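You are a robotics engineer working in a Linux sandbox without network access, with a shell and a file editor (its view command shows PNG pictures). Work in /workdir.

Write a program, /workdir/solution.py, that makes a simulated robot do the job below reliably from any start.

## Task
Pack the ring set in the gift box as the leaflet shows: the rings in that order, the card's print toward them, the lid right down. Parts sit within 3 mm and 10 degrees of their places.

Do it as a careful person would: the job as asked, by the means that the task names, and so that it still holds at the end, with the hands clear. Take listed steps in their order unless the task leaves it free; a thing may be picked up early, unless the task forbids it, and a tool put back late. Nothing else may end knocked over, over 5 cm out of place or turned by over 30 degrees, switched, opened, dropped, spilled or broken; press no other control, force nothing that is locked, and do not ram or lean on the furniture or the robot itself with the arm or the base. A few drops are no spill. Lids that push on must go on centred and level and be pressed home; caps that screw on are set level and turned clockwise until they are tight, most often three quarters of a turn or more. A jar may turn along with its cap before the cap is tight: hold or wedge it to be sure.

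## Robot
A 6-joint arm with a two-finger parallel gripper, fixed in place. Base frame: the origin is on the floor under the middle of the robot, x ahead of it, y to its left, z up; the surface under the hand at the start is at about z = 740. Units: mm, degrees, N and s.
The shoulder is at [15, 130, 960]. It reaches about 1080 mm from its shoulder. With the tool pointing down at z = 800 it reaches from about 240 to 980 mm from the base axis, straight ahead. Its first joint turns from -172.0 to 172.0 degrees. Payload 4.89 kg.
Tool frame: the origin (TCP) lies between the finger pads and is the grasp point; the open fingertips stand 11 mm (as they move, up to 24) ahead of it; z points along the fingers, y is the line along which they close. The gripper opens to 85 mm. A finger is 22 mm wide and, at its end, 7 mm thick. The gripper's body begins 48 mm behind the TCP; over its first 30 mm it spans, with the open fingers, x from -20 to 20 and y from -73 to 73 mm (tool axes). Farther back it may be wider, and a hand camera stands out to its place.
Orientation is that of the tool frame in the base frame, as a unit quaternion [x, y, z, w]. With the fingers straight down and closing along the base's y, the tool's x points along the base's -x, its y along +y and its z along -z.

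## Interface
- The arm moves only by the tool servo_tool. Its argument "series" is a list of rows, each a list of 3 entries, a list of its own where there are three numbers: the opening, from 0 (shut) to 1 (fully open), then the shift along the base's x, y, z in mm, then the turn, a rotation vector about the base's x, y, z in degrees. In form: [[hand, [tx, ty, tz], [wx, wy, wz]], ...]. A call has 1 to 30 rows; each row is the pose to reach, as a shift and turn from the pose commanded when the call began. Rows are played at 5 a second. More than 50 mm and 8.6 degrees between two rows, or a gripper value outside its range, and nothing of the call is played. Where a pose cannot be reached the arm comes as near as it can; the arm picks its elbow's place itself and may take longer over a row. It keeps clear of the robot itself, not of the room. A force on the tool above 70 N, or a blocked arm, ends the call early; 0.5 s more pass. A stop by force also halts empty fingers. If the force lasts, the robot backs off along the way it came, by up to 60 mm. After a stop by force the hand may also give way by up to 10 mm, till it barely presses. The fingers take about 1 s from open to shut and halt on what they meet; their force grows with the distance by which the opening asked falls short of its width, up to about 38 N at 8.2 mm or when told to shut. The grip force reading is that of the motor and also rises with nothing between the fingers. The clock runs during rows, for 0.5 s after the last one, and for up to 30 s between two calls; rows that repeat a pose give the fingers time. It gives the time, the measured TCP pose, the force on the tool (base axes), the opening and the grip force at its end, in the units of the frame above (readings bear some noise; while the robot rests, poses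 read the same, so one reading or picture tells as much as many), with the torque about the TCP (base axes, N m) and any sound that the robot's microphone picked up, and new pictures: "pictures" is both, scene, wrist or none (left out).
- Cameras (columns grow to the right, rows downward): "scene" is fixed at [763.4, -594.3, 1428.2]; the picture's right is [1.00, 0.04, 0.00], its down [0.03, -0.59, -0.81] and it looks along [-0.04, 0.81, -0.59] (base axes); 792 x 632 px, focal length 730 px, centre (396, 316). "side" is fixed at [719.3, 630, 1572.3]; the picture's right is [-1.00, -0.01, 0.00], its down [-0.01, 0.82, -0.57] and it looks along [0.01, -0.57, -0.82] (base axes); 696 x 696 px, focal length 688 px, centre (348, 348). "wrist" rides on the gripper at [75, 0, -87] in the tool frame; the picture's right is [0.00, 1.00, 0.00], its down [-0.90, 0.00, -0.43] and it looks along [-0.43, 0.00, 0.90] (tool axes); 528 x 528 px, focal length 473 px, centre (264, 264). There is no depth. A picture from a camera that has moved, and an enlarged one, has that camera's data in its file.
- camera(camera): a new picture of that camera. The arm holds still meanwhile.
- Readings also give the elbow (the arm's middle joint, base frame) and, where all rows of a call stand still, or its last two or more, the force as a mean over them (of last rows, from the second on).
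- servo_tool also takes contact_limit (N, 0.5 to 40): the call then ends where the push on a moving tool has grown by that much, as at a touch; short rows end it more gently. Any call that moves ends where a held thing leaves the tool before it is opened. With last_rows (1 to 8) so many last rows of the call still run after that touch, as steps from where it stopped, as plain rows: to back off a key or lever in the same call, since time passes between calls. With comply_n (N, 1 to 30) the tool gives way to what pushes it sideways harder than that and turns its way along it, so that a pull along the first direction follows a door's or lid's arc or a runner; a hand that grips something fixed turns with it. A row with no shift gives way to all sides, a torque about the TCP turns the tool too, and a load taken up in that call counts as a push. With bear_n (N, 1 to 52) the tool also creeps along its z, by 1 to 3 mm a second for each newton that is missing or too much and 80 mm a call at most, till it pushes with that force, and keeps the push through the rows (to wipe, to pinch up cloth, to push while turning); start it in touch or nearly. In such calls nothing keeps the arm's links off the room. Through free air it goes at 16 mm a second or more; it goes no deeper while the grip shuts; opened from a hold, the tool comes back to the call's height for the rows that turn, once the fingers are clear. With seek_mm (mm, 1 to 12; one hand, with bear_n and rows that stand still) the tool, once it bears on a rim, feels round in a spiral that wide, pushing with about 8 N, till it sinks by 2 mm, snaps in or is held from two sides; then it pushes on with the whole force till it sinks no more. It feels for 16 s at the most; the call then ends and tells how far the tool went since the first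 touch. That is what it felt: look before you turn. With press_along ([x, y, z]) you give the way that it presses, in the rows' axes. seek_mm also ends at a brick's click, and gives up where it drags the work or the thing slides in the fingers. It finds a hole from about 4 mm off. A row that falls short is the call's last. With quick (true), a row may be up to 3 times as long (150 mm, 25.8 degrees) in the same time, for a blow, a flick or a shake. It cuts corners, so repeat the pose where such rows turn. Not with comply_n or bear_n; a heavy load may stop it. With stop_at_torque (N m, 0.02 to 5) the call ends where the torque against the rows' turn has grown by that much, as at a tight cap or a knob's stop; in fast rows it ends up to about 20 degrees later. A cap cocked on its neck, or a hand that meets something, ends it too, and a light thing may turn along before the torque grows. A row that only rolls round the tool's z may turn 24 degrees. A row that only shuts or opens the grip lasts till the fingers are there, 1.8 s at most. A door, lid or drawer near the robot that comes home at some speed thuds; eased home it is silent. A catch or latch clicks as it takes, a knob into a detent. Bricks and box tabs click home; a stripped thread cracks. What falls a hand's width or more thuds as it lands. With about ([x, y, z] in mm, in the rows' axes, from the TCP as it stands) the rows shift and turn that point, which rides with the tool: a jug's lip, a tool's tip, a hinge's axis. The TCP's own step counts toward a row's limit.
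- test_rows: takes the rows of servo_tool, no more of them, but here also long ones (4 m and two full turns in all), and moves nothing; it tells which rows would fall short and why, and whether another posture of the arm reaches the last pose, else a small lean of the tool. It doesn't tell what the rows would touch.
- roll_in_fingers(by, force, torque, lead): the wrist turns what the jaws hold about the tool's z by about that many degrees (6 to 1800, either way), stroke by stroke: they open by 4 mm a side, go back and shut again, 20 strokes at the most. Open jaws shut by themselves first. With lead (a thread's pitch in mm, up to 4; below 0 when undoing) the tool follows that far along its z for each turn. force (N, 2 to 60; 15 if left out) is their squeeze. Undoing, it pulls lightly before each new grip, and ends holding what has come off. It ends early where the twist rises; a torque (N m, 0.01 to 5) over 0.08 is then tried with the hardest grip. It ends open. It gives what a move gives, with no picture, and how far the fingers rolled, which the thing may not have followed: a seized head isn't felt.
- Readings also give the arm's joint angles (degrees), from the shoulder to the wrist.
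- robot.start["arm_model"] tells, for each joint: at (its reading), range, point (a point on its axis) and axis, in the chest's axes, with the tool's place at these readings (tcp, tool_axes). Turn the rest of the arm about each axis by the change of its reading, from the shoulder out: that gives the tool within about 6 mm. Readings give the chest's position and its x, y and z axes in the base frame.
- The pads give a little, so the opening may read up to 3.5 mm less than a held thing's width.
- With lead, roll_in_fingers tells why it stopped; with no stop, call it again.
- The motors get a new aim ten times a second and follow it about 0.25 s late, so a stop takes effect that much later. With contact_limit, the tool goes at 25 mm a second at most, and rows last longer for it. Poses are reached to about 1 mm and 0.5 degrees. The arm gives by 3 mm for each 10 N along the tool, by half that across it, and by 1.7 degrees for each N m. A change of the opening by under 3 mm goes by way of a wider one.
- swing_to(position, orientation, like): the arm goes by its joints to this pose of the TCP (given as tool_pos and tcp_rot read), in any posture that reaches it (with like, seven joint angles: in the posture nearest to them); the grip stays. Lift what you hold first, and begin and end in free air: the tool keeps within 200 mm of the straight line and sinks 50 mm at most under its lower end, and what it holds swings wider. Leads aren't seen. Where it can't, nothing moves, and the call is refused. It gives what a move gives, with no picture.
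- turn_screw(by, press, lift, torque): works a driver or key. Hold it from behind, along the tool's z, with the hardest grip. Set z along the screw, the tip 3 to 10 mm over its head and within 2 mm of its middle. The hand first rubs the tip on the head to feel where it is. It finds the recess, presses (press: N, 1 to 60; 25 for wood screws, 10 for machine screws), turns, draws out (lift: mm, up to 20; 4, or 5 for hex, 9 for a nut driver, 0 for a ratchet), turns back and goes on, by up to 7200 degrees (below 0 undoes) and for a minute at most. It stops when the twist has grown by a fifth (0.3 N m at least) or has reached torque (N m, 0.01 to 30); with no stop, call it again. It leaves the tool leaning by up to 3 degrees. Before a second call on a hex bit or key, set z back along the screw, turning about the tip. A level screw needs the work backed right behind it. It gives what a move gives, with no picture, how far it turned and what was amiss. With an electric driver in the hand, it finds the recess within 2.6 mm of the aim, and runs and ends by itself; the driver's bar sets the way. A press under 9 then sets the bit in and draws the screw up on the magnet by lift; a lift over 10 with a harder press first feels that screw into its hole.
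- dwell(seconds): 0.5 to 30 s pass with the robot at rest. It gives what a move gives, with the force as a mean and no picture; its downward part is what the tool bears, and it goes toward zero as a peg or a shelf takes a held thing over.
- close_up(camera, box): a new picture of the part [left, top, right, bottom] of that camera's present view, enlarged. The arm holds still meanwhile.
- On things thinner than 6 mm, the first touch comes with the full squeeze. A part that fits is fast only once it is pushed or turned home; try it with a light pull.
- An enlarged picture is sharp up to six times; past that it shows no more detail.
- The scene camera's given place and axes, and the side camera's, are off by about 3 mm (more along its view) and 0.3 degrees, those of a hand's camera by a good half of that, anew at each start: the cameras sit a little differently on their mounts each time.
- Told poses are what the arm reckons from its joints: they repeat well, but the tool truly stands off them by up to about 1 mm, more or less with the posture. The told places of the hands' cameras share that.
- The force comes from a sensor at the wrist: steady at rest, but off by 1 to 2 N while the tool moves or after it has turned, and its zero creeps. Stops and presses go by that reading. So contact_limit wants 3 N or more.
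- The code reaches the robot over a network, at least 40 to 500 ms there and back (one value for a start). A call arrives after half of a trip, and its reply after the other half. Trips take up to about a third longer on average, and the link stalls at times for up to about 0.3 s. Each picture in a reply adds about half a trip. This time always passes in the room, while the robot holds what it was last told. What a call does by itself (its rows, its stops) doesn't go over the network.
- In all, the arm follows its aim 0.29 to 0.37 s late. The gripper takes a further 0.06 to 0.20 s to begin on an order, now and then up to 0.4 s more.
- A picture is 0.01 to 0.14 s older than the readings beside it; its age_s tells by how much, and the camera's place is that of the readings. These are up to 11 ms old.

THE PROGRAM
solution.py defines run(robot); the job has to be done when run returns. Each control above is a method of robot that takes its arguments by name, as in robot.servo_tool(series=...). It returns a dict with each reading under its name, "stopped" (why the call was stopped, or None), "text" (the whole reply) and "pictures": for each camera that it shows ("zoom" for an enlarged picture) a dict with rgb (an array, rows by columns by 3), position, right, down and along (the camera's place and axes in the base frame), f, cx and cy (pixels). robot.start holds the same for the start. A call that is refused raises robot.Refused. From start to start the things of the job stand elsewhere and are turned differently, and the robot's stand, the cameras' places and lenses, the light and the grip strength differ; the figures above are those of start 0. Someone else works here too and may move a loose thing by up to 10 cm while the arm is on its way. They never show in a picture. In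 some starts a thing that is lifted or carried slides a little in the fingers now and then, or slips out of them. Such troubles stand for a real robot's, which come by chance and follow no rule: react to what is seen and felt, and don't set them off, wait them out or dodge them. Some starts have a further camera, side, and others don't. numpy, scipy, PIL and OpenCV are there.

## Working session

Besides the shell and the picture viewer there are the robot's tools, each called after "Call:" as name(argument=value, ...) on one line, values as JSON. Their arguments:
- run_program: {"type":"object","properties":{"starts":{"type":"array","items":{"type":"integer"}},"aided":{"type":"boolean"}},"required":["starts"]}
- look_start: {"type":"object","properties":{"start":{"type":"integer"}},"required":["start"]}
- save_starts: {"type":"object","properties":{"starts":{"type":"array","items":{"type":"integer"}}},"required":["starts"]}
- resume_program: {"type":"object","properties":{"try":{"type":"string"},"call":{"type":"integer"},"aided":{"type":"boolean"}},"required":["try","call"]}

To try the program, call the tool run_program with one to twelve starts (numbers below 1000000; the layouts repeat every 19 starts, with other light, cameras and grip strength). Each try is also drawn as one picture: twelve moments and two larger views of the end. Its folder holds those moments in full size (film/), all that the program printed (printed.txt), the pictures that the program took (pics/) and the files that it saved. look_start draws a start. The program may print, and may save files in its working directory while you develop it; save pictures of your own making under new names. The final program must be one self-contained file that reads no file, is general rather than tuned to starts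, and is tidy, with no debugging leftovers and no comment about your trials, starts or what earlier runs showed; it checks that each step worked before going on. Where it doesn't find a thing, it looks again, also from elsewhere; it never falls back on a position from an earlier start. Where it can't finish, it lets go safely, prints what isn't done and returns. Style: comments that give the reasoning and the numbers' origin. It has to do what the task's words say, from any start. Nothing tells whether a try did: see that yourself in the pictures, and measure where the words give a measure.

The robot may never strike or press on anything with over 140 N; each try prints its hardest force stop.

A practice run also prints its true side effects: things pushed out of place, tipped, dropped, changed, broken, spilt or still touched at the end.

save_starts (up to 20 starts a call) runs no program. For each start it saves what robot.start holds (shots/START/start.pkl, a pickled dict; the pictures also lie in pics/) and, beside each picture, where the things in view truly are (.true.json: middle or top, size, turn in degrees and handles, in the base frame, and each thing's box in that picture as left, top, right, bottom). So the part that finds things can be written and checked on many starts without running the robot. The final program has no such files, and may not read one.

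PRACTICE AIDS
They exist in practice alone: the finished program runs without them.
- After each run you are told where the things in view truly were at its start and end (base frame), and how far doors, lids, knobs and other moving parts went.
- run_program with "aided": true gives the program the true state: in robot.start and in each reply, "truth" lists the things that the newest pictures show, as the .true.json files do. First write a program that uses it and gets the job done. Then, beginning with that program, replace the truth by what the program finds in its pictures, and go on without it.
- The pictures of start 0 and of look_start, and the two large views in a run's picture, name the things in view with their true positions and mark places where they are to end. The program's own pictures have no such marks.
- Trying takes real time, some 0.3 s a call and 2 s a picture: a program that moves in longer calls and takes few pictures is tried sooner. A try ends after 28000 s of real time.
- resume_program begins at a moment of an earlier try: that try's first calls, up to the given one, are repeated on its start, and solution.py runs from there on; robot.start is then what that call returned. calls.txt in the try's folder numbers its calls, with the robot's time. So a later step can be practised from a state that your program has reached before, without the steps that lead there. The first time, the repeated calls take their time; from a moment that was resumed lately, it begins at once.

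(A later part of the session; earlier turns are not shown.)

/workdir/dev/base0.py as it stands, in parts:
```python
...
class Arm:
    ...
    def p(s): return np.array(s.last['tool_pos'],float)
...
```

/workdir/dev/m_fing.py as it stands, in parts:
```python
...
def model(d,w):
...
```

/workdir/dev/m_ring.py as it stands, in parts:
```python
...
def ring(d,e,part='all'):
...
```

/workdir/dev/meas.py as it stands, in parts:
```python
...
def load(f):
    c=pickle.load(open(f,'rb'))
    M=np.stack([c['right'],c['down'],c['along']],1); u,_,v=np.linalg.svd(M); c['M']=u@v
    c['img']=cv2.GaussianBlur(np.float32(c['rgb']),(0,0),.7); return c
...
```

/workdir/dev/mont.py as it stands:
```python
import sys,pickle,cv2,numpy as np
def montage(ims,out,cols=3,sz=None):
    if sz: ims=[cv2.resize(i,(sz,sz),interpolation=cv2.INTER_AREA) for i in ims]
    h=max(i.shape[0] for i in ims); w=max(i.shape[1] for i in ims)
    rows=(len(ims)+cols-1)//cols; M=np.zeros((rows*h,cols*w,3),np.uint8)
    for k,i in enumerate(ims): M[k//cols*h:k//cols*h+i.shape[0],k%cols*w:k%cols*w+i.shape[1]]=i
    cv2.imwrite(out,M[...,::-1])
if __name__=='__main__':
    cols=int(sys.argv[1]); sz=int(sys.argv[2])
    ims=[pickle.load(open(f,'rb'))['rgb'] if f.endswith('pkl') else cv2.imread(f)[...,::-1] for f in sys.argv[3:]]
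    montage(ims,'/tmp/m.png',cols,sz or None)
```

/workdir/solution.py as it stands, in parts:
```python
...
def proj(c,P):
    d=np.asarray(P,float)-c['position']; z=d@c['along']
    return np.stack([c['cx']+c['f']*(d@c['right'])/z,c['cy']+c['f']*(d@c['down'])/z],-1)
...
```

```bash
cd /workdir/dev/src; cat > 10_head.py <<'E'
"""Pack the ring set in the gift box as the leaflet shows.

The leaflet's steps are followed in order: pad into the box, rings into the pad, card
behind them, lid on. Every fit has only about half a millimetre of play, so each part
is measured by fitting its outline to enlarged pictures, once where it lies and again
in the fingers, and is lowered by feel. A ring that does not stand is stood up first.

Units are mm, degrees and N. A pose is a 4 x 4 matrix, in the base frame unless said.
"""
import itertools

import cv2
import numpy as np
from scipy.spatial.transform import Rotation

# ---------------------------------------------------------------- sizes of the parts
# Measured in enlarged pictures. Each part's frame lies in its middle, with x along its
# length and z up; y points from the ring slots to the card slot and on to the leaflet.
BOX = np.array([114, 55, 16.0])
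BOX_FLOOR = 3.0
PAD = np.array([107, 48, 22.0])
RING_SLOT, RING_SLOT_Y, RING_PITCH, RING_SLOT_DEPTH = (22.1, 4.9), -7.0, 25.5, 12.0
CARD_SLOT, CARD_SLOT_Y, CARD_SLOT_DEPTH = (62.0, 2.1), 16.0, 12.0
CARD = np.array([60, 0.8, 32.0])
LID = np.array([114, 55, 37.0])
# A ring's frame lies in the middle of its band, y along the finger hole, z to the stone.
# Band and stone are superellipses, given by half sizes and exponent.
BAND, BAND_POWER, BAND_HALF_WIDTH, BAND_WIRE = 10.4, 4.65, 1.8, 0.8
STONE, STONE_POWER, STONE_Z = np.array([7.68, 5.75, 3.45]), 2.7, 13.55
# The board's frame lies in the middle of its top; rack and card holder are part of it.
TABLE_Z = 740.0
BOARD = np.array([500, 200, 12.0])
BOARD_Z = TABLE_Z + BOARD[2]
RACK, RACK_AT = np.array([170, 22, 16.0]), (-135, -65, 8)
HOLDER, HOLDER_AT = np.array([72, 20, 13.0]), (140, -65, 6.5)
LEAFLET = (420, 297)  # an A3 sheet
# Hue of each stone in degrees, and its least saturation, with the mat balanced to grey.
STONE_COLOURS = {"green": (115, .3), "orange": (15, .62), "purple": (272, .25),
                 "teal": (177, .28), "pink": (345, .16)}

X, Y, Z = np.eye(3)


class Trouble(Exception):
    """A step did not work; the text says what was seen or felt."""


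# -------------------------------------------------------------------------- geometry
def unit(v):
    v = np.asarray(v, float)
    return v / (np.linalg.norm(v, axis=-1, keepdims=True) + 1e-12)


def pose(axes=None, origin=(0, 0, 0)):
    T = np.eye(4)
    if axes is not None:
        T[:3, :3] = axes
    T[:3, 3] = origin
    return T


def shift(x, y, z):
    return pose(None, (x, y, z))


def spin(axis, degrees):
    return pose(cv2.Rodrigues(unit(axis) * np.radians(degrees))[0])


def inv(T):
    return pose(T[:3, :3].T, -T[:3, :3].T @ T[:3, 3])


def apply(T, points):
    return np.asarray(points, float) @ T[:3, :3].T + T[:3, 3]


def nudged(T, step):
    """T shifted by step[:3] and turned about its own origin by the vector step[3:]."""
    return pose(cv2.Rodrigues(np.radians(step[3:]))[0] @ T[:3, :3], T[:3, 3] + step[:3])


def step_between(A, B):
    """The step with which nudged() takes A to B."""
    turn = Rotation.from_matrix(B[:3, :3] @ A[:3, :3].T).as_rotvec(degrees=True)
    return np.r_[B[:3, 3] - A[:3, 3], turn]


def gap(A, B):
    """Distance and angle between two poses."""
    step = step_between(A, B)
    return np.linalg.norm(step[:3]), np.linalg.norm(step[3:])


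def heading(direction):
    return np.degrees(np.arctan2(direction[1], direction[0]))


def tilt(T):
    return np.degrees(np.arccos(np.clip(T[2, 2], -1, 1)))


def level(T):
    return shift(*T[:3, 3]) @ spin(Z, heading(T[:3, 0]))


def turned_like(T, other):
    """T or T turned end for end, whichever is nearer to the other pose."""
    return min((T, T @ spin(Z, 180)), key=lambda A: gap(A, other)[1])


def corners(size):
    return np.array(list(itertools.product((-.5, .5), repeat=3))) * size


def block_distance(points, block):
    """Distance of points from a block (pose, size); below zero inside it."""
    T, size = block
    over = np.abs((points - T[:3, 3]) @ T[:3, :3]) - np.asarray(size) / 2
    return np.linalg.norm(np.maximum(over, 0), axis=1) + np.minimum(over.max(1), 0)


def hidden(points, eye, blocks):
    """Which of the points have one of the blocks between them and the eye."""
    result = np.zeros(len(points), bool)
    for T, size in blocks:
        start = (points - T[:3, 3]) @ T[:3, :3]
        way = unit(eye - points) @ T[:3, :3] + 1e-9
        a, b = (np.asarray(size) / 2 - start) / way, (-np.asarray(size) / 2 - start) / way
        enter, leave = np.minimum(a, b).max(1), np.maximum(a, b).min(1)
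        result |= (leave > enter) & (leave > .8)
    return result


def placed(T, blocks):
    return [(T @ local, size) for local, size in blocks]


E
cat > 20_vision.py <<'E'
# -------------------------------------------------------------------------- pictures
class View:
    """A picture, the pose of its camera, and the blocks known to stand in the way."""

    def __init__(self, picture, mount_error):
        axes = np.stack([picture[k] for k in ("right", "down", "along")], 1)
        self.told = pose(Rotation.from_matrix(axes).as_matrix(), picture["position"])
        self.camera = self.told @ mount_error
        self.f = picture["f"]
        self.centre = np.array([picture["cx"], picture["cy"]]) - .5
        self.rgb = np.asarray(picture["rgb"], np.uint8)
        self.size = np.array(self.rgb.shape[1::-1])
        self.blocks = []
        # Colour counts for more than brightness, since shadows change only the latter.
        lab = cv2.cvtColor(np.float32(self.rgb) / 255, cv2.COLOR_RGB2Lab)
        self.lab = cv2.GaussianBlur(lab * np.float32([1, 1.5, 1.5]), (0, 0), .7)

    @property
    def eye(self):
        return self.camera[:3, 3]

    def depth(self, points):
        return np.maximum((points - self.eye) @ self.camera[:3, 2], 1)

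    def project(self, points):
        sideways = (points - self.eye) @ self.camera[:3, :2]
        return self.centre + self.f * sideways / self.depth(points)[..., None]

    def shows(self, points, margin=3):
        pixels = self.project(points)
        return ((pixels > margin) & (pixels < self.size - 1 - margin)).all(-1)

    def rays(self, pixels):
        sideways = (np.asarray(pixels, float) - self.centre) / self.f
        return unit(sideways @ self.camera[:3, :2].T + self.camera[:3, 2])

    def at_height(self, pixels, z):
        rays = self.rays(pixels)
        return self.eye + rays * (z - self.eye[2]) / np.minimum(rays[..., 2:], -1e-3)

    def flattened(self, image, plane, size, cell):
        """The image as it lies on a plane: columns along its x, rows along its y."""
        x, y = (np.arange(-s / 2, s / 2 + cell / 2, cell) for s in size)
        grid = apply(plane, np.stack([*np.meshgrid(x, y), np.zeros((len(y), len(x)))], -1))
        return cv2.remap(image, np.float32(self.project(grid)), None, cv2.INTER_LINEAR)

    def hsv(self, grey):
        """Hue, saturation and brightness, on a scale where the colour grey is white 1."""
        smooth = cv2.GaussianBlur(np.float32(self.rgb / grey), (0, 0), .8)
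        return cv2.split(cv2.cvtColor(smooth, cv2.COLOR_RGB2HSV))


def crossing(eyes, rays):
    """The point nearest to all the rays, and its largest distance from one of them."""
    across = [np.eye(3) - np.outer(r, r) for r in rays]
    point = np.linalg.lstsq(sum(across), sum(a @ e for a, e in zip(across, eyes)), rcond=None)[0]
    return point, max(np.linalg.norm(a @ (point - e)) for a, e in zip(across, eyes))


# -------------------------------------------------------------------------- outlines
# An outline is a function of the eye's place in a part's frame. It gives points on the
# part's edges, the edges' directions, and directions to the side that looks plain.
def joined(*pieces):
    return tuple(np.concatenate(column) for column in zip(*pieces))


def line(start, end, outward, spacing=4.0):
    start, end = np.asarray(start, float), np.asarray(end, float)
    count = max(2, int(np.linalg.norm(end - start) / spacing))
    along = np.linspace(0, 1, count + 2)[1:-1, None]
    return (start + along * (end - start), np.tile(unit(end - start), (count, 1)),
            np.tile(unit(outward), (count, 1)))


def block_outline(size, rounding=0.0, spacing=4.0):
    """The silhouette of a block whose edges are rounded by that radius."""
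    half = np.asarray(size) / 2

    def outline(eye):
        lines = []
        for k, a, b in itertools.product(range(3), (-1, 1), (-1, 1)):
            along, first, second = np.roll(np.eye(3), -k, 0) * [[1], [a], [b]]
            middle = (first + second) * (half - rounding)
            sight = unit(eye - middle)
            if (sight @ first > 0) != (sight @ second > 0):
                outward = unit(first * abs(sight @ second) + second * abs(sight @ first))
                middle = middle + outward * rounding
                lines.append(line(middle - along * half, middle + along * half, outward, spacing))
        return joined(*lines)
    return outline


def slot_rim(x, y, size):
    middle, a, b = np.array([x, y, PAD[2] / 2]), X * size[0] / 2, Y * size[1] / 2
    return joined(*(line(middle + out - along, middle + out + along, out)
                    for out, along in ((a, b), (-a, b), (b, a), (-b, a))))


PAD_SLOTS = joined(slot_rim(0, CARD_SLOT_Y, CARD_SLOT),
                   *(slot_rim((k - 1.5) * RING_PITCH, RING_SLOT_Y, RING_SLOT) for k in range(4)))
box_outline = block_outline(BOX, 1.2)
lid_outline = block_outline(LID, 1.0, 3.0)
card_outline = block_outline(CARD, 0.0, 1.5)


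def pad_outline(eye):
    return joined(block_outline(PAD, .3)(eye), PAD_SLOTS)


def band_curve(count):
    """Points round the outside of a ring's band, with their normals."""
    angle = (np.arange(count) + .5) * 2 * np.pi / count
    circle = np.stack([np.cos(angle), 0 * angle, np.sin(angle)], 1)
    points = BAND * circle / np.linalg.norm(circle, BAND_POWER, axis=1, keepdims=True)
    return points, unit(np.sign(circle) * np.abs(circle) ** (BAND_POWER - 1))


def stone_surface(normals):
    """The points of the stone at which it has these normals."""
    dual = STONE_POWER / (STONE_POWER - 1)
    scaled = np.abs(normals * STONE)
    scaled /= np.linalg.norm(scaled, dual, axis=-1, keepdims=True)
    return STONE * np.sign(normals) * scaled ** (dual - 1) + Z * STONE_Z


def ring_outline(eye):
    """The band's outer and inner silhouette and the stone's, where they stand free."""
    points, normals = band_curve(64)
    along = np.cross(normals, Y)
    rim = np.outer(np.sign(((eye - points) * normals).sum(1)) * np.sign(eye[1]), Y)
    sight = unit(eye - Z * STONE_Z)
    across = unit(np.cross(sight, [.3, .5, .1]))
    around = unit(points[::2, ::2]) @ np.stack([across, np.cross(sight, across)])
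    points, along, outward = joined(
        (points - rim * BAND_HALF_WIDTH, along, normals - rim),
        (points + rim * BAND_HALF_WIDTH - normals * BAND_WIRE, along, rim - normals),
        (stone_surface(around), np.cross(around, sight), around))
    # Follow the line of sight just outside each point; drop those where it meets the ring.
    sights = unit(eye - points)
    aside = unit(np.cross(sights, along))
    aside *= np.sign((aside * outward).sum(1))[:, None]
    trail = (points + .6 * aside)[:, None] + sights[:, None] * np.arange(-24, 24, .7)[:, None]
    x, y, z = np.float32(trail).transpose(2, 0, 1)
    radius = (np.abs(x) ** BAND_POWER + np.abs(z) ** BAND_POWER) ** (1 / BAND_POWER)
    in_band = (np.abs(y) < BAND_HALF_WIDTH) & (radius < BAND) & (radius > BAND - BAND_WIRE)
    in_setting = ((x / 8.8) ** 2 + (y / 6.6) ** 2 < 1) & (np.abs(z - 11.4) < 1.3)
    in_stone = (np.abs(np.float32((trail - Z * STONE_Z) / STONE)) ** STONE_POWER).sum(2) < 1
    free = ~(in_band | in_setting | in_stone).any(1)
    return points[free], along[free], outward[free]


# ------------------------------------------------------------------ fitting outlines
def find_edges(view, outline, T, reach):
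    """Look across an outline, up to reach mm to each side, for edges in the picture.

    Gives the outline's visible points, the directions across it, how far along them
    the edge lies, and how clearly it shows (0 to 1). An edge counts as clear when the
    picture is plain just outside it, which tells a silhouette from grooves and glints.
    """
    points, along, outward = outline(apply(inv(T), view.eye))
    points, along, outward = apply(T, points), along @ T[:3, :3].T, outward @ T[:3, :3].T
    across = np.cross(unit(view.eye - points), along)
    seen = (view.shows(points, 6) & (np.linalg.norm(across, axis=1) > .25)
            & ~hidden(points, view.eye, view.blocks))
    if not seen.any():
        return np.zeros((0, 3)), np.zeros((0, 3)), np.zeros(0), np.zeros(0)
    points, along, outward, across = points[seen], along[seen], outward[seen], unit(across[seen])
    across *= np.sign((across * outward).sum(1))[:, None]
    pixels = view.project(points)
    tangent = unit(view.project(points + .1 * along) - pixels)
    normal = tangent[:, ::-1] * [1, -1]
    scale = 10 * ((view.project(points + .1 * across) - pixels) * normal).sum(1)
    normal, scale = normal * np.sign(scale)[:, None], np.abs(scale)

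    half = int(max(2, reach * np.median(scale)))
    plain = int(np.clip(.9 * np.median(scale), 3, 8))
    steps = np.arange(-half - 2, half + plain + 6.0)
    grid = pixels[:, None] + normal[:, None] * steps[:, None]
    profile = np.mean([cv2.remap(view.lab, np.float32(grid + k * tangent[:, None]), None,
                                 cv2.INTER_LINEAR, borderMode=cv2.BORDER_REPLICATE)
                       for k in np.linspace(-4.5, 4.5, 7)], 0)
    slope = np.linalg.norm(profile[:, 2:] - profile[:, :-2], axis=2)
    n = 2 * half + 1
    before, here, after = slope[:, :n], slope[:, 1:n + 1], slope[:, 2:n + 2]
    outside = np.max([slope[:, k:k + n] for k in range(5, 5 + plain)], 0)
    # 0.7 is about twice the slope that the cameras' grain gives on a plain surface.
    clear = here / (here + 2 * outside + .7) * (here >= before) * (here >= after)
    best = np.arange(len(points)), (clear * np.exp(-.2 * (steps[2:n + 2] / half) ** 2)).argmax(1)
    a, b, c = before[best], here[best], after[best]
    found = best[1] - half + np.clip(.5 * (a - c) / (a - 2 * b + c - 1e-6), -.5, .5)
    return points, across, found / scale, np.clip((clear[best] - .35) / .25, 0, 1)


def tolerance(view, T):
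    """How far an edge may lie off a right fit: the arm's repeatability, or most of a pixel."""
    return max(.25, .7 * view.depth(T[:3, 3]) / view.f)


def agreement(outline, T, views):
    """The share of the visible outline that lies on edges of the pictures."""
    shares = []
    for view in views:
        limit = 1.6 * tolerance(view, T)
        _, _, off, clear = find_edges(view, outline, T, limit)
        shares.append(clear * np.exp(-.5 * (off / limit) ** 2))
    shares = np.concatenate(shares)
    return shares.sum() / max(len(shares), 20)


def edge_equations(view, outline, T, reach):
    """Weighted linear equations for a step of the part and for one of the camera."""
    points, across, off, clear = find_edges(view, outline, T, reach)
    spread = max(tolerance(view, T), reach / 3)
    weight = np.sqrt(clear) / (1 + (off / (1.5 * spread)) ** 2) / (2 * spread)
    part = np.c_[across, np.radians(np.cross(points - T[:3, 3], across))]
    axes = view.camera[:3, :3]
    camera = -np.c_[across @ axes, np.radians(np.cross(points - view.eye, across)) @ axes]
    return part * weight[:, None], camera * weight[:, None], off * weight


def fit(outline, guess, views, reaches, freedom=(20, 20, 20, 20, 20, 20)):
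    """The pose near the guess at which the outline lies on the pictures' edges.

    The search narrows through reaches. freedom says how far the guess may be off,
    along and about the part's own axes, and holds what the pictures do not tell.
    """
    T = guess
    hold = np.kron(np.eye(2), guess[:3, :3].T) / np.array(freedom)[:, None]
    for reach in reaches:
        A, _, b = joined(*(edge_equations(view, outline, T, reach) for view in views))
        step = np.linalg.lstsq(np.r_[A, hold], np.r_[b, hold @ step_between(T, guess)], rcond=None)
        T = nudged(T, step[0])
    return T


def best_fit(outline, guesses, views, reaches, **options):
    """Fit from each guess; gives the best agreement and its pose."""
    fits = [fit(outline, guess, views, reaches, **options) for guess in guesses]
    return max(((agreement(outline, T, views), T) for T in fits), key=lambda f: f[0],
               default=(0, None))


def fit_mount(views, known, outline=None, T=None):
    """Find how a camera sits off its told place, and put its views right.

    known lists (view, outline, pose) of things whose pose is certain. A further thing,
    seen in all the views, may be given with a rough pose that is fitted along.
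    """
    error = inv(views[0].told) @ views[0].camera
    # The mounts are told to be off by about 3 mm and 0.3 degrees.
    hold = np.diag(1 / np.array([20] * 6 + [3, 3, 5, .3, .3, .3]))
    for reach in (6, 5, 4, 3, 2, 1.5, 1, .7, .7):
        rows = [edge_equations(view, outline, T, reach) for view in views if outline]
        for sighting in known:
            part, camera, off = edge_equations(*sighting, reach)
            rows.append((0 * part, camera, off))
        part, camera, off = joined(*rows)
        back = hold @ np.r_[np.zeros(6), step_between(error, pose())]
        step = np.linalg.lstsq(np.r_[np.c_[part, camera], hold], np.r_[off, back], rcond=None)[0]
        error = error @ nudged(pose(), step[6:])
        T = nudged(T, step[:6]) if outline else None
        for view in views:
            view.camera = view.told @ error
    return error, T


E
cat > 40_arm.py <<'E'
# -------------------------------------------------------------------------- the hand
FULL_OPENING = 85.0
# The told place of the wrist camera in the tool frame; it looks 25.5 degrees inward.
WRIST_CAMERA = shift(75, 0, -86.8) @ spin(Y, -25.5) @ spin(Z, 90)


def fingertip(opening):
    """How far the tips stand ahead of the TCP: the fingers swing on 57 mm links."""
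    return 24.6 - 57.15 + np.sqrt(57.15 ** 2 - (opening / 2 - 5.4) ** 2)


def hand_blocks(opening):
    """The hand as blocks in the tool frame, from its told sizes and its pictures."""
    tip, inner = fingertip(opening), opening / 2
    blocks = []
    for side in (-1, 1):
        blocks += [(shift(0, side * (inner + 3.5), tip - 19), (22, 7, 38)),     # pad
                   (shift(0, side * (inner + 10), tip - 24), (15, 7, 35)),      # its back
                   (shift(0, side * (inner + 16), tip - 57), (36, 30, 38))]     # knuckle
    return blocks + [(shift(0, 0, -68), (40, 146, 40)),                         # body
                     (shift(0, 0, -135), (76, 76, 114)),                        # wrist
                     (shift(-43, 0, -106), (24, 34, 46)),                       # connector
                     (WRIST_CAMERA @ shift(0, 0, -17), (32, 32, 32))]           # camera


def block_skin(block, spacing):
    """Points all over a block's faces."""
    T, size = block
    ticks = [np.linspace(-.5, .5, int(np.ceil(s / spacing)) + 1) for s in size]
    grid = np.stack(np.meshgrid(*ticks), -1).reshape(-1, 3)
    return apply(T, grid[np.abs(grid).max(1) > .499] * size)


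def hand_skin(opening):
    """Points on the hand: close together on the fingers, which go among the parts."""
    return np.concatenate([block_skin(block, 5.5 if min(block[1]) < 10 else 16)
                           for block in hand_blocks(opening)])


def finger_outline(opening):
    """The edges of the finger pads that the wrist camera sees against the table."""
    tip, lines = fingertip(opening), []
    grazing = unit([tip + 83, 0, 68])  # square to the line of sight over the near corner
    for side in (-1, 1):
        inner, out = Y * side * opening / 2, Y * side
        corner = inner + [6, 0, tip - 5] + 5 * grazing  # the corners have a 5 mm radius
        lines += [line(inner + [-11, 0, tip - 6], inner + [-11, 0, tip - 31], -out, 2),
                  line(inner + [-6, 0, tip], inner + [6, 0, tip], -out, 1.5),
                  line(corner + out, corner + 5.5 * out, grazing, .4),
                  line(inner + 6.6 * out + [11, 0, tip - 5],
                       inner + 6.6 * out + [11, 0, tip - 13], out, 1.5)]
    return lambda eye: joined(*lines)


# --------------------------------------------------------------------------- the arm
class Arm:
    """Moves the tool to poses in the base frame and takes pictures."""

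    def __init__(self, robot):
        self.robot = robot
        self.model = robot.start["arm_model"]
        self.chest = pose(None, robot.start["chest position"])
        self.reading = robot.start
        self.aim = self.measured
        self.opening = min(FULL_OPENING, self.width)
        self.mount_error = {name: pose() for name in robot.start["pictures"]}
        self.lenses = {name: View(p, pose()) for name, p in robot.start["pictures"].items()}

    @property
    def measured(self):
        return pose(Rotation.from_quat(self.reading["tcp_rot"]).as_matrix(),
                    self.reading["tool_pos"])

    @property
    def width(self):
        return self.reading["gripper_width"]

    @property
    def force(self):
        return np.array(self.reading["force"], float)

    def forward(self, angles):
        """The tool's pose, and a point and the axis of each joint, at these angles."""
        T, points, axes = self.chest, [], []
        for angle, at, point, axis in zip(angles, *(self.model[k] for k in ("at", "point", "axis"))):
            points.append(apply(T, point))
            axes.append(T[:3, :3] @ axis)
            turn = spin(axis, angle - at)
            turn[:3, 3] = point - turn[:3, :3] @ point
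            T = T @ turn
        tool = pose(np.transpose(self.model["tool_axes"]), self.model["tcp"])
        return T @ tool, np.array(points), np.array(axes)

    def joints_for(self, tool):
        """Joint angles that reach the pose, elbow up and clear of the stops, or None."""
        swing = heading(tool[:3, 3]) - 10  # the shoulder sits to the left of the first axis
        angles = np.array([swing, 30, 0, 90, 120, 90, swing - heading(tool[:3, 1]) + 90])
        for _ in range(25):
            T, points, axes = self.forward(angles)
            miss = step_between(T, tool)
            if np.abs(miss).max() < .05:
                angles[6] = (angles[6] + 180) % 360 - 180
                low, high = np.transpose(self.model["range"])
                margin = np.where(high > low, 6, -1)
                return angles if ((angles > low + margin) & (angles < high - margin)).all() else None
            rates = np.c_[np.radians(np.cross(axes, T[:3, 3] - points)), axes].T
            step = np.linalg.lstsq(rates, miss, rcond=1e-6)[0]
            angles = angles + step * min(1, 25 / np.abs(step).max())
        return None

    def play(self, poses, **options):
        """Go through the poses, one row each. Gives why the arm stopped early, or None."""
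        for first in range(0, len(poses), 20):  # 20 rows turn by less than half a turn
            chunk = poses[first:first + 20]
            steps = [step_between(self.aim, T) for T in chunk]
            rows = [[float(self.opening / FULL_OPENING), s[:3].tolist(), s[3:].tolist()]
                    for s in steps]
            self.reading = self.robot.servo_tool(series=rows, **options)
            self.aim = chunk[-1]
            if self.reading["stopped"] or gap(self.aim, self.measured)[0] > 8:
                self.aim = self.measured
                return self.reading["stopped"] or "the arm fell short"
        return None

    @staticmethod
    def straight(start, end, stride):
        """Poses along a straight way, at most stride mm and 8 degrees apart."""
        distance, angle = gap(start, end)
        count = int(max(distance / stride, angle / 8)) + 1
        return [nudged(start, step_between(start, end) * (k + 1) / count) for k in range(count)]

    def move(self, tool, stride=15.0, **options):
        return self.play(self.straight(self.aim, tool, stride) + [tool], **options)

    def travel(self, tool, height):
        """Go up to the height, across and down to the pose.

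        The tool turns as the joints would, so the wrist never runs into its stop.
        """
        up, over = (shift(0, 0, max(0, height - T[2, 3])) @ T for T in (self.aim, tool))
        start, end = np.array(self.reading["joint angles"], float), self.joints_for(tool)
        if end is None:
            raise Trouble("a pose is out of the arm's reach")
        for T in (up, over):  # at full stretch the arm has to draw in as it rises
            for _ in range(12):
                if np.hypot(*T[:2, 3]) > 900 and self.joints_for(T) is None:
                    T[:2, 3] *= .995
        count = int(max(gap(up, over)[0] / 35, np.abs(end - start)[3:].max() / 7.5)) + 1
        corners_ = [self.aim, up]
        for share in np.arange(1, count) / count:
            axes = self.forward(start + share * (end - start))[0][:3, :3]
            corners_.append(pose(axes, up[:3, 3] + share * (over - up)[:3, 3]))
        corners_ += [over, tool]
        way = [T for a, b in zip(corners_, corners_[1:]) if max(gap(a, b)) > .01
               for T in self.straight(a, b, 36 if a is not self.aim and b is not tool else 20)]
        stopped = self.play(way + [tool])
        if stopped:
            raise Trouble(f"stopped on the way: {stopped}")

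    def set_opening(self, opening):
        self.opening = float(np.clip(opening, 0, FULL_OPENING))
        self.play([self.aim])

    def view(self, camera="wrist", around=None, span=None):
        """A new picture; with around and span, enlarged to span mm round that point."""
        lens = self.lenses[camera]
        told = self.aim @ WRIST_CAMERA if camera == "wrist" else lens.told
        lens.camera = told @ self.mount_error[camera]
        if around is None:
            reply = self.robot.camera(camera=camera)
        else:
            around = np.asarray(around, float)
            # More than six times shows nothing further.
            share = np.clip(span * lens.f / lens.depth(around) / lens.size.min(), 1 / 6, .99)
            half = share * lens.size / 2
            middle = np.clip(lens.project(around), half, lens.size - half)
            box = [int(round(edge)) for edge in np.r_[middle - half, middle + half]]
            reply = self.robot.close_up(camera=camera, box=box)
        view = View(next(iter(reply["pictures"].values())), self.mount_error[camera])
        if camera == "wrist":  # the camera's place is told more finely than the tool's
            self.aim = view.told @ inv(WRIST_CAMERA)
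        view.blocks = placed(self.aim, hand_blocks(self.width))
        return view


E
cd ..; cat > build.py <<'E'
import sys,glob
# usage: build.py [extra files...]  -> solution.py ; always also lib.py (sources only)
src=''.join(open(f).read() for f in sorted(glob.glob('/workdir/dev/src/*.py'))).rstrip()+'\n'
open('/workdir/dev/lib.py','w').write(src)
open('/workdir/solution.py','w').write(src+''.join('\n\n'+open('/workdir/dev/'+f).read() for f in sys.argv[1:]))
E
cat > x_collect.py <<'E'
import pickle
def run(robot):
    arm=Arm(robot); T={t['name']:t for t in robot.start['truth']}; out=[]
    cam,cu=robot.camera,robot.close_up; last={}
    class R:
        start=robot.start; servo_tool=staticmethod(robot.servo_tool)
        @staticmethod
        def camera(**k): last['r']=cam(**k); return last['r']
        @staticmethod
        def close_up(**k): last['r']=cu(**k); return last['r']
    arm.robot=R
    def snap(tag,*a,**k):
        arm.view(*a,**k); r=last['r']
        for t in r['truth']: T[t['name']]=t
        out.append(dict(tag=tag,pic=next(iter(r['pictures'].values())),truth=dict(T),w=arm.width,aim=arm.aim))
    B=shift(*T['care card']['centre'][:2],752)@spin(Z,-45)@shift(-140,65,0)
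    def look(P,yaw,lean,dist):
        for l in (lean,lean+10,lean+20,lean+30):
          for dy in (0,20,-20,40,-40,60,-60,90,-90):
            C=shift(*P)@spin(Z,yaw+dy)@spin(Y,180-l)@spin(Z,90)@shift(0,0,-dist)
            t=C@inv(WRIST_CAMERA)
            if arm.joints_for(t) is not None: arm.travel(t,0); return
    for u in (-200,0,200): look(apply(B,[u,-25,0]),45,5,380); snap('survey')
    look(apply(B,[0,230,90]),45,42,480); snap('leaflet')
    box=apply(B,[0,40,8])
    arm.set_opening(40); look(apply(B,[-20,20,0]),-45,25.5,200); snap('finger'); arm.set_opening(85)
    for yaw in (-45,45,135): look(box,yaw,25.5,200); snap('boxF') if yaw==-45 else 0; snap('box','wrist',box,140)
    for c in arm.lenses:
        if c!='wrist': snap('box_'+c,c,box,150)
    for n in ('green','orange','purple','teal'):
        for yaw in (-45,45): P=np.array(T[n+' stone ring']['centre']); look(P,yaw,25.5,200); snap(n,'wrist',P,60)
    for n,sp in (('ring pad',150),('clear lid',160),('care card',100)):
        for yaw in (-45,45): P=np.array(T[n]['centre']); look(P,yaw,25.5,220); snap(n,'wrist',P,sp)
    pickle.dump(dict(start=robot.start,pics=out,board=B),open('data.pkl','wb'))
E
python3 build.py x_collect.py
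```

```text
(no output)
```

Call:
run_program(starts=[19], aided=true)

```text
start 19: the program ran to its end; ended at 80 s after 50 calls; force stops 0; side effects: none; picture: runs/005_start19/film.png
truly, at the start (base frame, mm): ring pad middle [663.0, 325.0, 763.0], turned -81.0 degrees; green stone ring middle [673.0, 59.0, 753.0], turned -134.0 degrees; orange stone ring middle [587.0, 220.0, 750.0], turned -40.0 degrees; purple stone ring middle [720.0, 178.0, 766.0], turned -86.0 degrees; teal stone ring middle [610.0, 149.0, 744.0], turned -40.0 degrees; care card middle [856.0, 8.0, 771.0], turned -45.0 degrees; clear lid middle [1015.0, -16.0, 768.0], turned 11.0 degrees
truly, at the end (base frame, mm): ring pad middle [663.0, 325.0, 763.0], turned -81.0 degrees; green stone ring middle [673.0, 59.0, 753.0], turned -134.0 degrees; orange stone ring middle [587.0, 220.0, 750.0], turned -40.0 degrees; purple stone ring middle [720.0, 178.0, 766.0], turned -86.0 degrees; teal stone ring middle [610.0, 149.0, 744.0], turned -40.0 degrees; care card middle [856.0, 8.0, 771.0], turned -45.0 degrees; clear lid middle [1015.0, -16.0, 768.0], turned 11.0 degrees; ring packing board middle [803.0, 153.0, 754.0], turned -45.0 degrees; blue gift box middle [832.0, 181.0, 760.0], turned -45.0 degrees; pink stone ring middle [662.0, 202.0, 772.0], turned -45.0 degrees; ring set leaflet middle [988.0, 403.0, 873.0], turned -45.0 degrees
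```

```bash
cd /workdir/dev; python3 -c "
import pickle,glob
from mont import montage
d=pickle.load(open(glob.glob('../runs/*start19/data.pkl')[0],'rb'))
montage([p['pic']['rgb'] for p in d['pics'][:6]],'/tmp/m.png',3)"; df -h /workdir | tail -1; du -sh ../runs/*
```

```text
/dev/vda        252G  1.7G   80G   3% /
35M	../runs/002_start0
24M	../runs/003_start0
110M	../runs/004_start8
41M	../runs/005_start19
```

View /tmp/m.png

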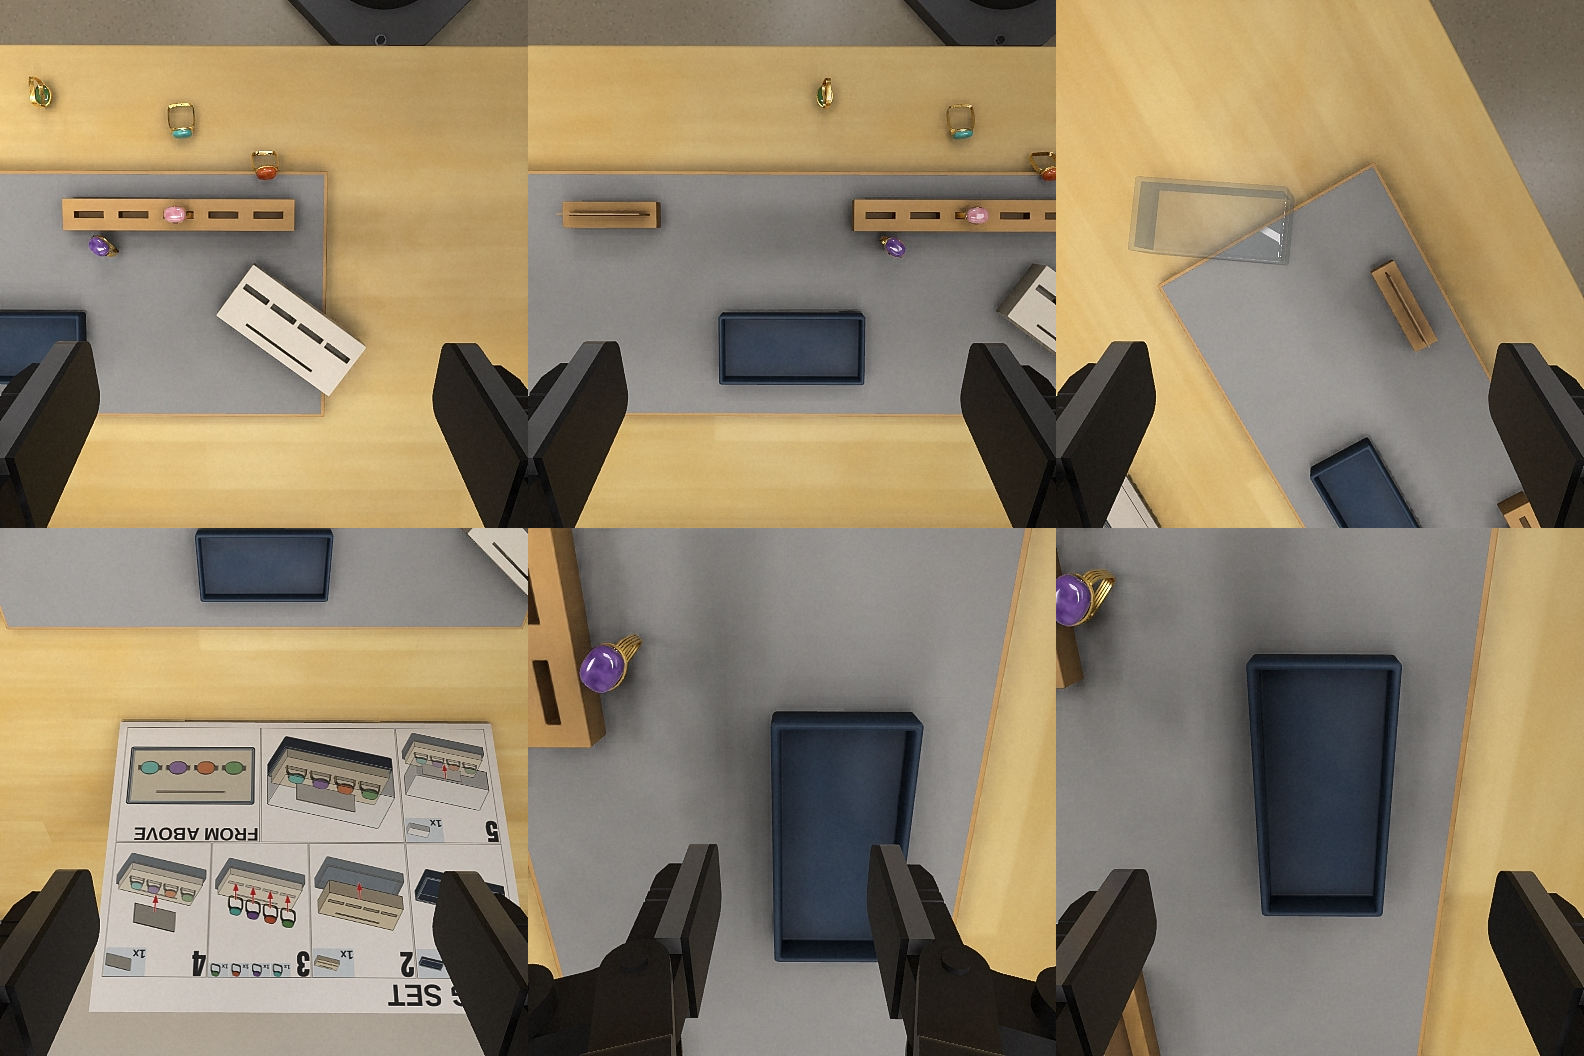

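Call:
run_program(starts=[20,21,22,23,24,25,26,27,28], aided=true)

```text
start 20: the program ran to its end; ended at 103 s after 51 calls; force stops 0; side effects: none; picture: runs/006_start20/film.png
truly, at the start (base frame, mm): ring pad middle [660.0, 0.0, 760.0], turned -40.0 degrees; green stone ring middle [586.0, 29.0, 744.0], turned -166.0 degrees; orange stone ring middle [550.0, 140.0, 766.0], turned 122.0 degrees; purple stone ring middle [592.0, 68.0, 754.0], turned -98.0 degrees; teal stone ring middle [546.0, 273.0, 744.0], turned 65.0 degrees; care card middle [786.0, -63.0, 771.0], turned -45.0 degrees; clear lid middle [913.0, 57.0, 769.0], turned -89.0 degrees; pink stone ring middle [591.0, 132.0, 772.0], turned -45.0 degrees; ring packing board middle [733.0, 82.0, 754.0], turned -45.0 degrees; blue gift box middle [761.0, 110.0, 760.0], turned -45.0 degrees
truly, at the end (base frame, mm): ring pad middle [660.0, 0.0, 760.0], turned -40.0 degrees; green stone ring middle [586.0, 29.0, 744.0], turned -166.0 degrees; orange stone ring middle [550.0, 140.0, 766.0], turned 122.0 degrees; purple stone ring middle [592.0, 68.0, 754.0], turned -98.0 degrees; teal stone ring middle [546.0, 273.0, 744.0], turned 65.0 degrees; care card middle [786.0, -63.0, 771.0], turned -45.0 degrees; clear lid middle [913.0, 57.0, 769.0], turned -89.0 degrees; ring packing board middle [733.0, 82.0, 754.0], turned -45.0 degrees; blue gift box middle [761.0, 110.0, 760.0], turned -45.0 degrees; pink stone ring middle [591.0, 132.0, 772.0], turned -45.0 degrees; ring set leaflet middle [934.0, 324.0, 873.0], turned -36.0 degrees

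start 21: the program ran to its end; ended at 90 s after 51 calls; force stops 0; side effects: none; picture: runs/006_start21/film.png
truly, at the start (base frame, mm): ring pad middle [765.0, 256.0, 763.0], turned 145.0 degrees; green stone ring middle [690.0, 30.0, 744.0], turned 62.0 degrees; orange stone ring middle [656.0, 116.0, 744.0], turned 81.0 degrees; purple stone ring middle [700.0, 5.0, 744.0], turned -25.0 degrees; teal stone ring middle [677.0, 59.0, 754.0], turned -99.0 degrees; care card middle [927.0, -63.0, 771.0], turned -45.0 degrees; clear lid middle [1037.0, -31.0, 770.0], turned 59.0 degrees
truly, at the end (base frame, mm): ring pad middle [765.0, 256.0, 763.0], turned 145.0 degrees; green stone ring middle [690.0, 30.0, 744.0], turned 62.0 degrees; orange stone ring middle [656.0, 116.0, 744.0], turned 81.0 degrees; purple stone ring middle [700.0, 5.0, 744.0], turned -25.0 degrees; teal stone ring middle [677.0, 59.0, 754.0], turned -99.0 degrees; care card middle [927.0, -63.0, 771.0], turned -45.0 degrees; clear lid middle [1037.0, -31.0, 770.0], turned 59.0 degrees; ring packing board middle [874.0, 82.0, 754.0], turned -45.0 degrees; blue gift box middle [902.0, 110.0, 760.0], turned -45.0 degrees; pink stone ring middle [733.0, 132.0, 772.0], turned -45.0 degrees; ring set leaflet middle [1081.0, 238.0, 873.0], turned -44.0 degrees

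start 22: the program ran to its end; ended at 85 s after 52 calls; force stops 0; side effects: none; picture: runs/006_start22/film.png
truly, at the start (base frame, mm): ring pad middle [699.0, 185.0, 763.0], turned 5.0 degrees; green stone ring middle [617.0, -7.0, 766.0], turned 148.0 degrees; orange stone ring middle [537.0, 75.0, 766.0], turned 116.0 degrees; purple stone ring middle [668.0, -97.0, 754.0], turned 165.0 degrees; teal stone ring middle [590.0, 16.0, 766.0], turned 11.0 degrees; care card middle [821.0, -169.0, 771.0], turned -45.0 degrees; clear lid middle [901.0, -59.0, 770.0], turned -141.0 degrees; pink stone ring middle [626.0, 25.0, 772.0], turned -45.0 degrees; ring packing board middle [768.0, -24.0, 754.0], turned -45.0 degrees; blue gift box middle [796.0, 4.0, 760.0], turned -45.0 degrees
truly, at the end (base frame, mm): ring pad middle [699.0, 185.0, 763.0], turned 5.0 degrees; green stone ring middle [617.0, -7.0, 766.0], turned 148.0 degrees; orange stone ring middle [537.0, 75.0, 766.0], turned 116.0 degrees; purple stone ring middle [668.0, -97.0, 754.0], turned 165.0 degrees; teal stone ring middle [590.0, 16.0, 766.0], turned 11.0 degrees; care card middle [821.0, -169.0, 771.0], turned -45.0 degrees; clear lid middle [901.0, -59.0, 770.0], turned -141.0 degrees; ring packing board middle [768.0, -24.0, 754.0], turned -45.0 degrees; blue gift box middle [796.0, 4.0, 760.0], turned -45.0 degrees; pink stone ring middle [626.0, 25.0, 772.0], turned -45.0 degrees; ring set leaflet middle [1011.0, 195.0, 873.0], turned -56.0 degrees

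start 23: the program ran to its end; ended at 86 s after 51 calls; force stops 0; side effects: none; picture: runs/006_start23/film.png
truly, at the start (base frame, mm): ring pad middle [448.0, 215.0, 757.0], turned -22.0 degrees; green stone ring middle [687.0, 158.0, 766.0], turned -65.0 degrees; orange stone ring middle [581.0, 204.0, 766.0], turned 149.0 degrees; purple stone ring middle [637.0, 116.0, 766.0], turned -15.0 degrees; teal stone ring middle [549.0, 279.0, 754.0], turned 120.0 degrees; care card middle [786.0, -63.0, 771.0], turned -45.0 degrees; clear lid middle [878.0, -6.0, 770.0], turned -45.0 degrees
truly, at the end (base frame, mm): ring pad middle [448.0, 215.0, 757.0], turned -22.0 degrees; green stone ring middle [687.0, 158.0, 766.0], turned -65.0 degrees; orange stone ring middle [581.0, 204.0, 766.0], turned 149.0 degrees; purple stone ring middle [637.0, 116.0, 766.0], turned -15.0 degrees; teal stone ring middle [549.0, 279.0, 754.0], turned 120.0 degrees; care card middle [786.0, -63.0, 771.0], turned -45.0 degrees; clear lid middle [878.0, -6.0, 770.0], turned -45.0 degrees; ring packing board middle [733.0, 82.0, 754.0], turned -45.0 degrees; blue gift box middle [761.0, 110.0, 760.0], turned -45.0 degrees; pink stone ring middle [591.0, 132.0, 772.0], turned -45.0 degrees; ring set leaflet middle [945.0, 283.0, 873.0], turned -41.0 degrees

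start 24: the program ran to its end; ended at 96 s after 52 calls; force stops 0; side effects: none; picture: runs/006_start24/film.png
truly, at the start (base frame, mm): ring pad middle [742.0, 326.0, 758.0], turned 153.0 degrees; green stone ring middle [689.0, 174.0, 766.0], turned 86.0 degrees; orange stone ring middle [621.0, 236.0, 766.0], turned 177.0 degrees; purple stone ring middle [665.0, 51.0, 754.0], turned 102.0 degrees; teal stone ring middle [535.0, 115.0, 744.0], turned -18.0 degrees; care card middle [821.0, -28.0, 771.0], turned -45.0 degrees; clear lid middle [999.0, 39.0, 769.0], turned 51.0 degrees; pink stone ring middle [626.0, 167.0, 772.0], turned -45.0 degrees
truly, at the end (base frame, mm): ring pad middle [742.0, 326.0, 758.0], turned 153.0 degrees; green stone ring middle [689.0, 174.0, 766.0], turned 86.0 degrees; orange stone ring middle [621.0, 236.0, 766.0], turned 177.0 degrees; purple stone ring middle [665.0, 51.0, 754.0], turned 102.0 degrees; teal stone ring middle [535.0, 115.0, 744.0], turned -18.0 degrees; care card middle [821.0, -28.0, 771.0], turned -45.0 degrees; clear lid middle [999.0, 39.0, 769.0], turned 51.0 degrees; ring packing board middle [768.0, 117.0, 754.0], turned -45.0 degrees; blue gift box middle [796.0, 146.0, 760.0], turned -45.0 degrees; pink stone ring middle [626.0, 167.0, 772.0], turned -45.0 degrees; ring set leaflet middle [989.0, 358.0, 873.0], turned -52.0 degrees

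start 25: the program ran to its end; ended at 102 s after 53 calls; force stops 0; side effects: none; picture: runs/006_start25/film.png
truly, at the start (base frame, mm): ring pad middle [741.0, 18.0, 763.0], turned 33.0 degrees; green stone ring middle [664.0, 193.0, 766.0], turned 0.0 degrees; orange stone ring middle [592.0, 230.0, 751.0], turned 26.0 degrees; purple stone ring middle [711.0, 134.0, 766.0], turned 53.0 degrees; teal stone ring middle [576.0, 134.0, 744.0], turned -49.0 degrees; care card middle [856.0, -63.0, 771.0], turned -45.0 degrees; clear lid middle [970.0, 78.0, 768.0], turned 54.0 degrees; pink stone ring middle [662.0, 132.0, 772.0], turned -45.0 degrees
truly, at the end (base frame, mm): ring pad middle [741.0, 18.0, 763.0], turned 33.0 degrees; green stone ring middle [664.0, 193.0, 766.0], turned 0.0 degrees; orange stone ring middle [592.0, 230.0, 751.0], turned 26.0 degrees; purple stone ring middle [711.0, 134.0, 766.0], turned 53.0 degrees; teal stone ring middle [576.0, 134.0, 744.0], turned -49.0 degrees; care card middle [856.0, -63.0, 771.0], turned -45.0 degrees; clear lid middle [970.0, 78.0, 768.0], turned 54.0 degrees; ring packing board middle [803.0, 82.0, 754.0], turned -45.0 degrees; blue gift box middle [832.0, 110.0, 760.0], turned -45.0 degrees; pink stone ring middle [662.0, 132.0, 772.0], turned -45.0 degrees; ring set leaflet middle [1045.0, 277.0, 873.0], turned -51.0 degrees

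start 26: the program ran to its end; ended at 85 s after 51 calls; force stops 0; side effects: none; picture: runs/006_start26/film.png
truly, at the start (base frame, mm): ring pad middle [795.0, -30.0, 763.0], turned 136.0 degrees; green stone ring middle [606.0, 22.0, 754.0], turned -95.0 degrees; orange stone ring middle [527.0, 164.0, 744.0], turned -39.0 degrees; purple stone ring middle [630.0, -12.0, 744.0], turned -49.0 degrees; teal stone ring middle [521.0, 98.0, 754.0], turned -116.0 degrees; care card middle [856.0, -134.0, 771.0], turned -45.0 degrees; clear lid middle [945.0, -28.0, 770.0], turned 137.0 degrees; pink stone ring middle [662.0, 61.0, 772.0], turned -45.0 degrees
truly, at the end (base frame, mm): ring pad middle [795.0, -30.0, 763.0], turned 136.0 degrees; green stone ring middle [606.0, 22.0, 754.0], turned -95.0 degrees; orange stone ring middle [527.0, 164.0, 744.0], turned -39.0 degrees; purple stone ring middle [630.0, -12.0, 744.0], turned -49.0 degrees; teal stone ring middle [521.0, 98.0, 754.0], turned -116.0 degrees; care card middle [856.0, -134.0, 771.0], turned -45.0 degrees; clear lid middle [945.0, -28.0, 770.0], turned 137.0 degrees; ring packing board middle [803.0, 11.0, 754.0], turned -45.0 degrees; blue gift box middle [832.0, 40.0, 760.0], turned -45.0 degrees; pink stone ring middle [662.0, 61.0, 772.0], turned -45.0 degrees; ring set leaflet middle [991.0, 195.0, 873.0], turned -46.0 degrees

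start 27: the program ran to its end; ended at 85 s after 51 calls; force stops 0; side effects: none; picture: runs/006_start27/film.png
truly, at the start (base frame, mm): ring pad middle [585.0, 210.0, 763.0], turned -125.0 degrees; green stone ring middle [474.0, -3.0, 744.0], turned 163.0 degrees; orange stone ring middle [420.0, 99.0, 744.0], turned -147.0 degrees; purple stone ring middle [600.0, 107.0, 766.0], turned 8.0 degrees; teal stone ring middle [472.0, 165.0, 766.0], turned 28.0 degrees; care card middle [750.0, -98.0, 771.0], turned -45.0 degrees; clear lid middle [832.0, -5.0, 770.0], turned -172.0 degrees; pink stone ring middle [556.0, 96.0, 772.0], turned -45.0 degrees; ring packing board middle [697.0, 47.0, 754.0], turned -45.0 degrees; blue gift box middle [725.0, 75.0, 760.0], turned -45.0 degrees
truly, at the end (base frame, mm): ring pad middle [585.0, 210.0, 763.0], turned -125.0 degrees; green stone ring middle [474.0, -3.0, 744.0], turned 163.0 degrees; orange stone ring middle [420.0, 99.0, 744.0], turned -147.0 degrees; purple stone ring middle [600.0, 107.0, 766.0], turned 8.0 degrees; teal stone ring middle [472.0, 165.0, 766.0], turned 28.0 degrees; care card middle [750.0, -98.0, 771.0], turned -45.0 degrees; clear lid middle [832.0, -5.0, 770.0], turned -172.0 degrees; ring packing board middle [697.0, 47.0, 754.0], turned -45.0 degrees; blue gift box middle [725.0, 75.0, 760.0], turned -45.0 degrees; pink stone ring middle [556.0, 96.0, 772.0], turned -45.0 degrees; ring set leaflet middle [949.0, 256.0, 873.0], turned -45.0 degrees

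start 28: the program ran to its end; ended at 106 s after 52 calls; force stops 0; side effects: none; picture: runs/006_start28/film.png
truly, at the start (base frame, mm): ring pad middle [654.0, 238.0, 762.0], turned -144.0 degrees; green stone ring middle [486.0, 30.0, 754.0], turned -140.0 degrees; orange stone ring middle [403.0, 162.0, 744.0], turned 49.0 degrees; purple stone ring middle [532.0, 78.0, 766.0], turned -134.0 degrees; teal stone ring middle [525.0, 201.0, 766.0], turned -60.0 degrees; care card middle [715.0, -63.0, 771.0], turned -45.0 degrees; clear lid middle [849.0, -41.0, 770.0], turned 75.0 degrees; pink stone ring middle [520.0, 132.0, 772.0], turned -45.0 degrees; blue gift box middle [690.0, 110.0, 760.0], turned -45.0 degrees; ring packing board middle [662.0, 82.0, 754.0], turned -45.0 degrees
truly, at the end (base frame, mm): ring pad middle [654.0, 238.0, 762.0], turned -144.0 degrees; green stone ring middle [486.0, 30.0, 754.0], turned -140.0 degrees; orange stone ring middle [403.0, 162.0, 744.0], turned 49.0 degrees; purple stone ring middle [532.0, 78.0, 766.0], turned -134.0 degrees; teal stone ring middle [525.0, 201.0, 766.0], turned -60.0 degrees; care card middle [715.0, -63.0, 771.0], turned -45.0 degrees; clear lid middle [849.0, -41.0, 770.0], turned 75.0 degrees; ring packing board middle [662.0, 82.0, 754.0], turned -45.0 degrees; blue gift box middle [690.0, 110.0, 760.0], turned -45.0 degrees; pink stone ring middle [520.0, 132.0, 772.0], turned -45.0 degrees; ring set leaflet middle [897.0, 278.0, 873.0], turned -48.0 degrees
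```

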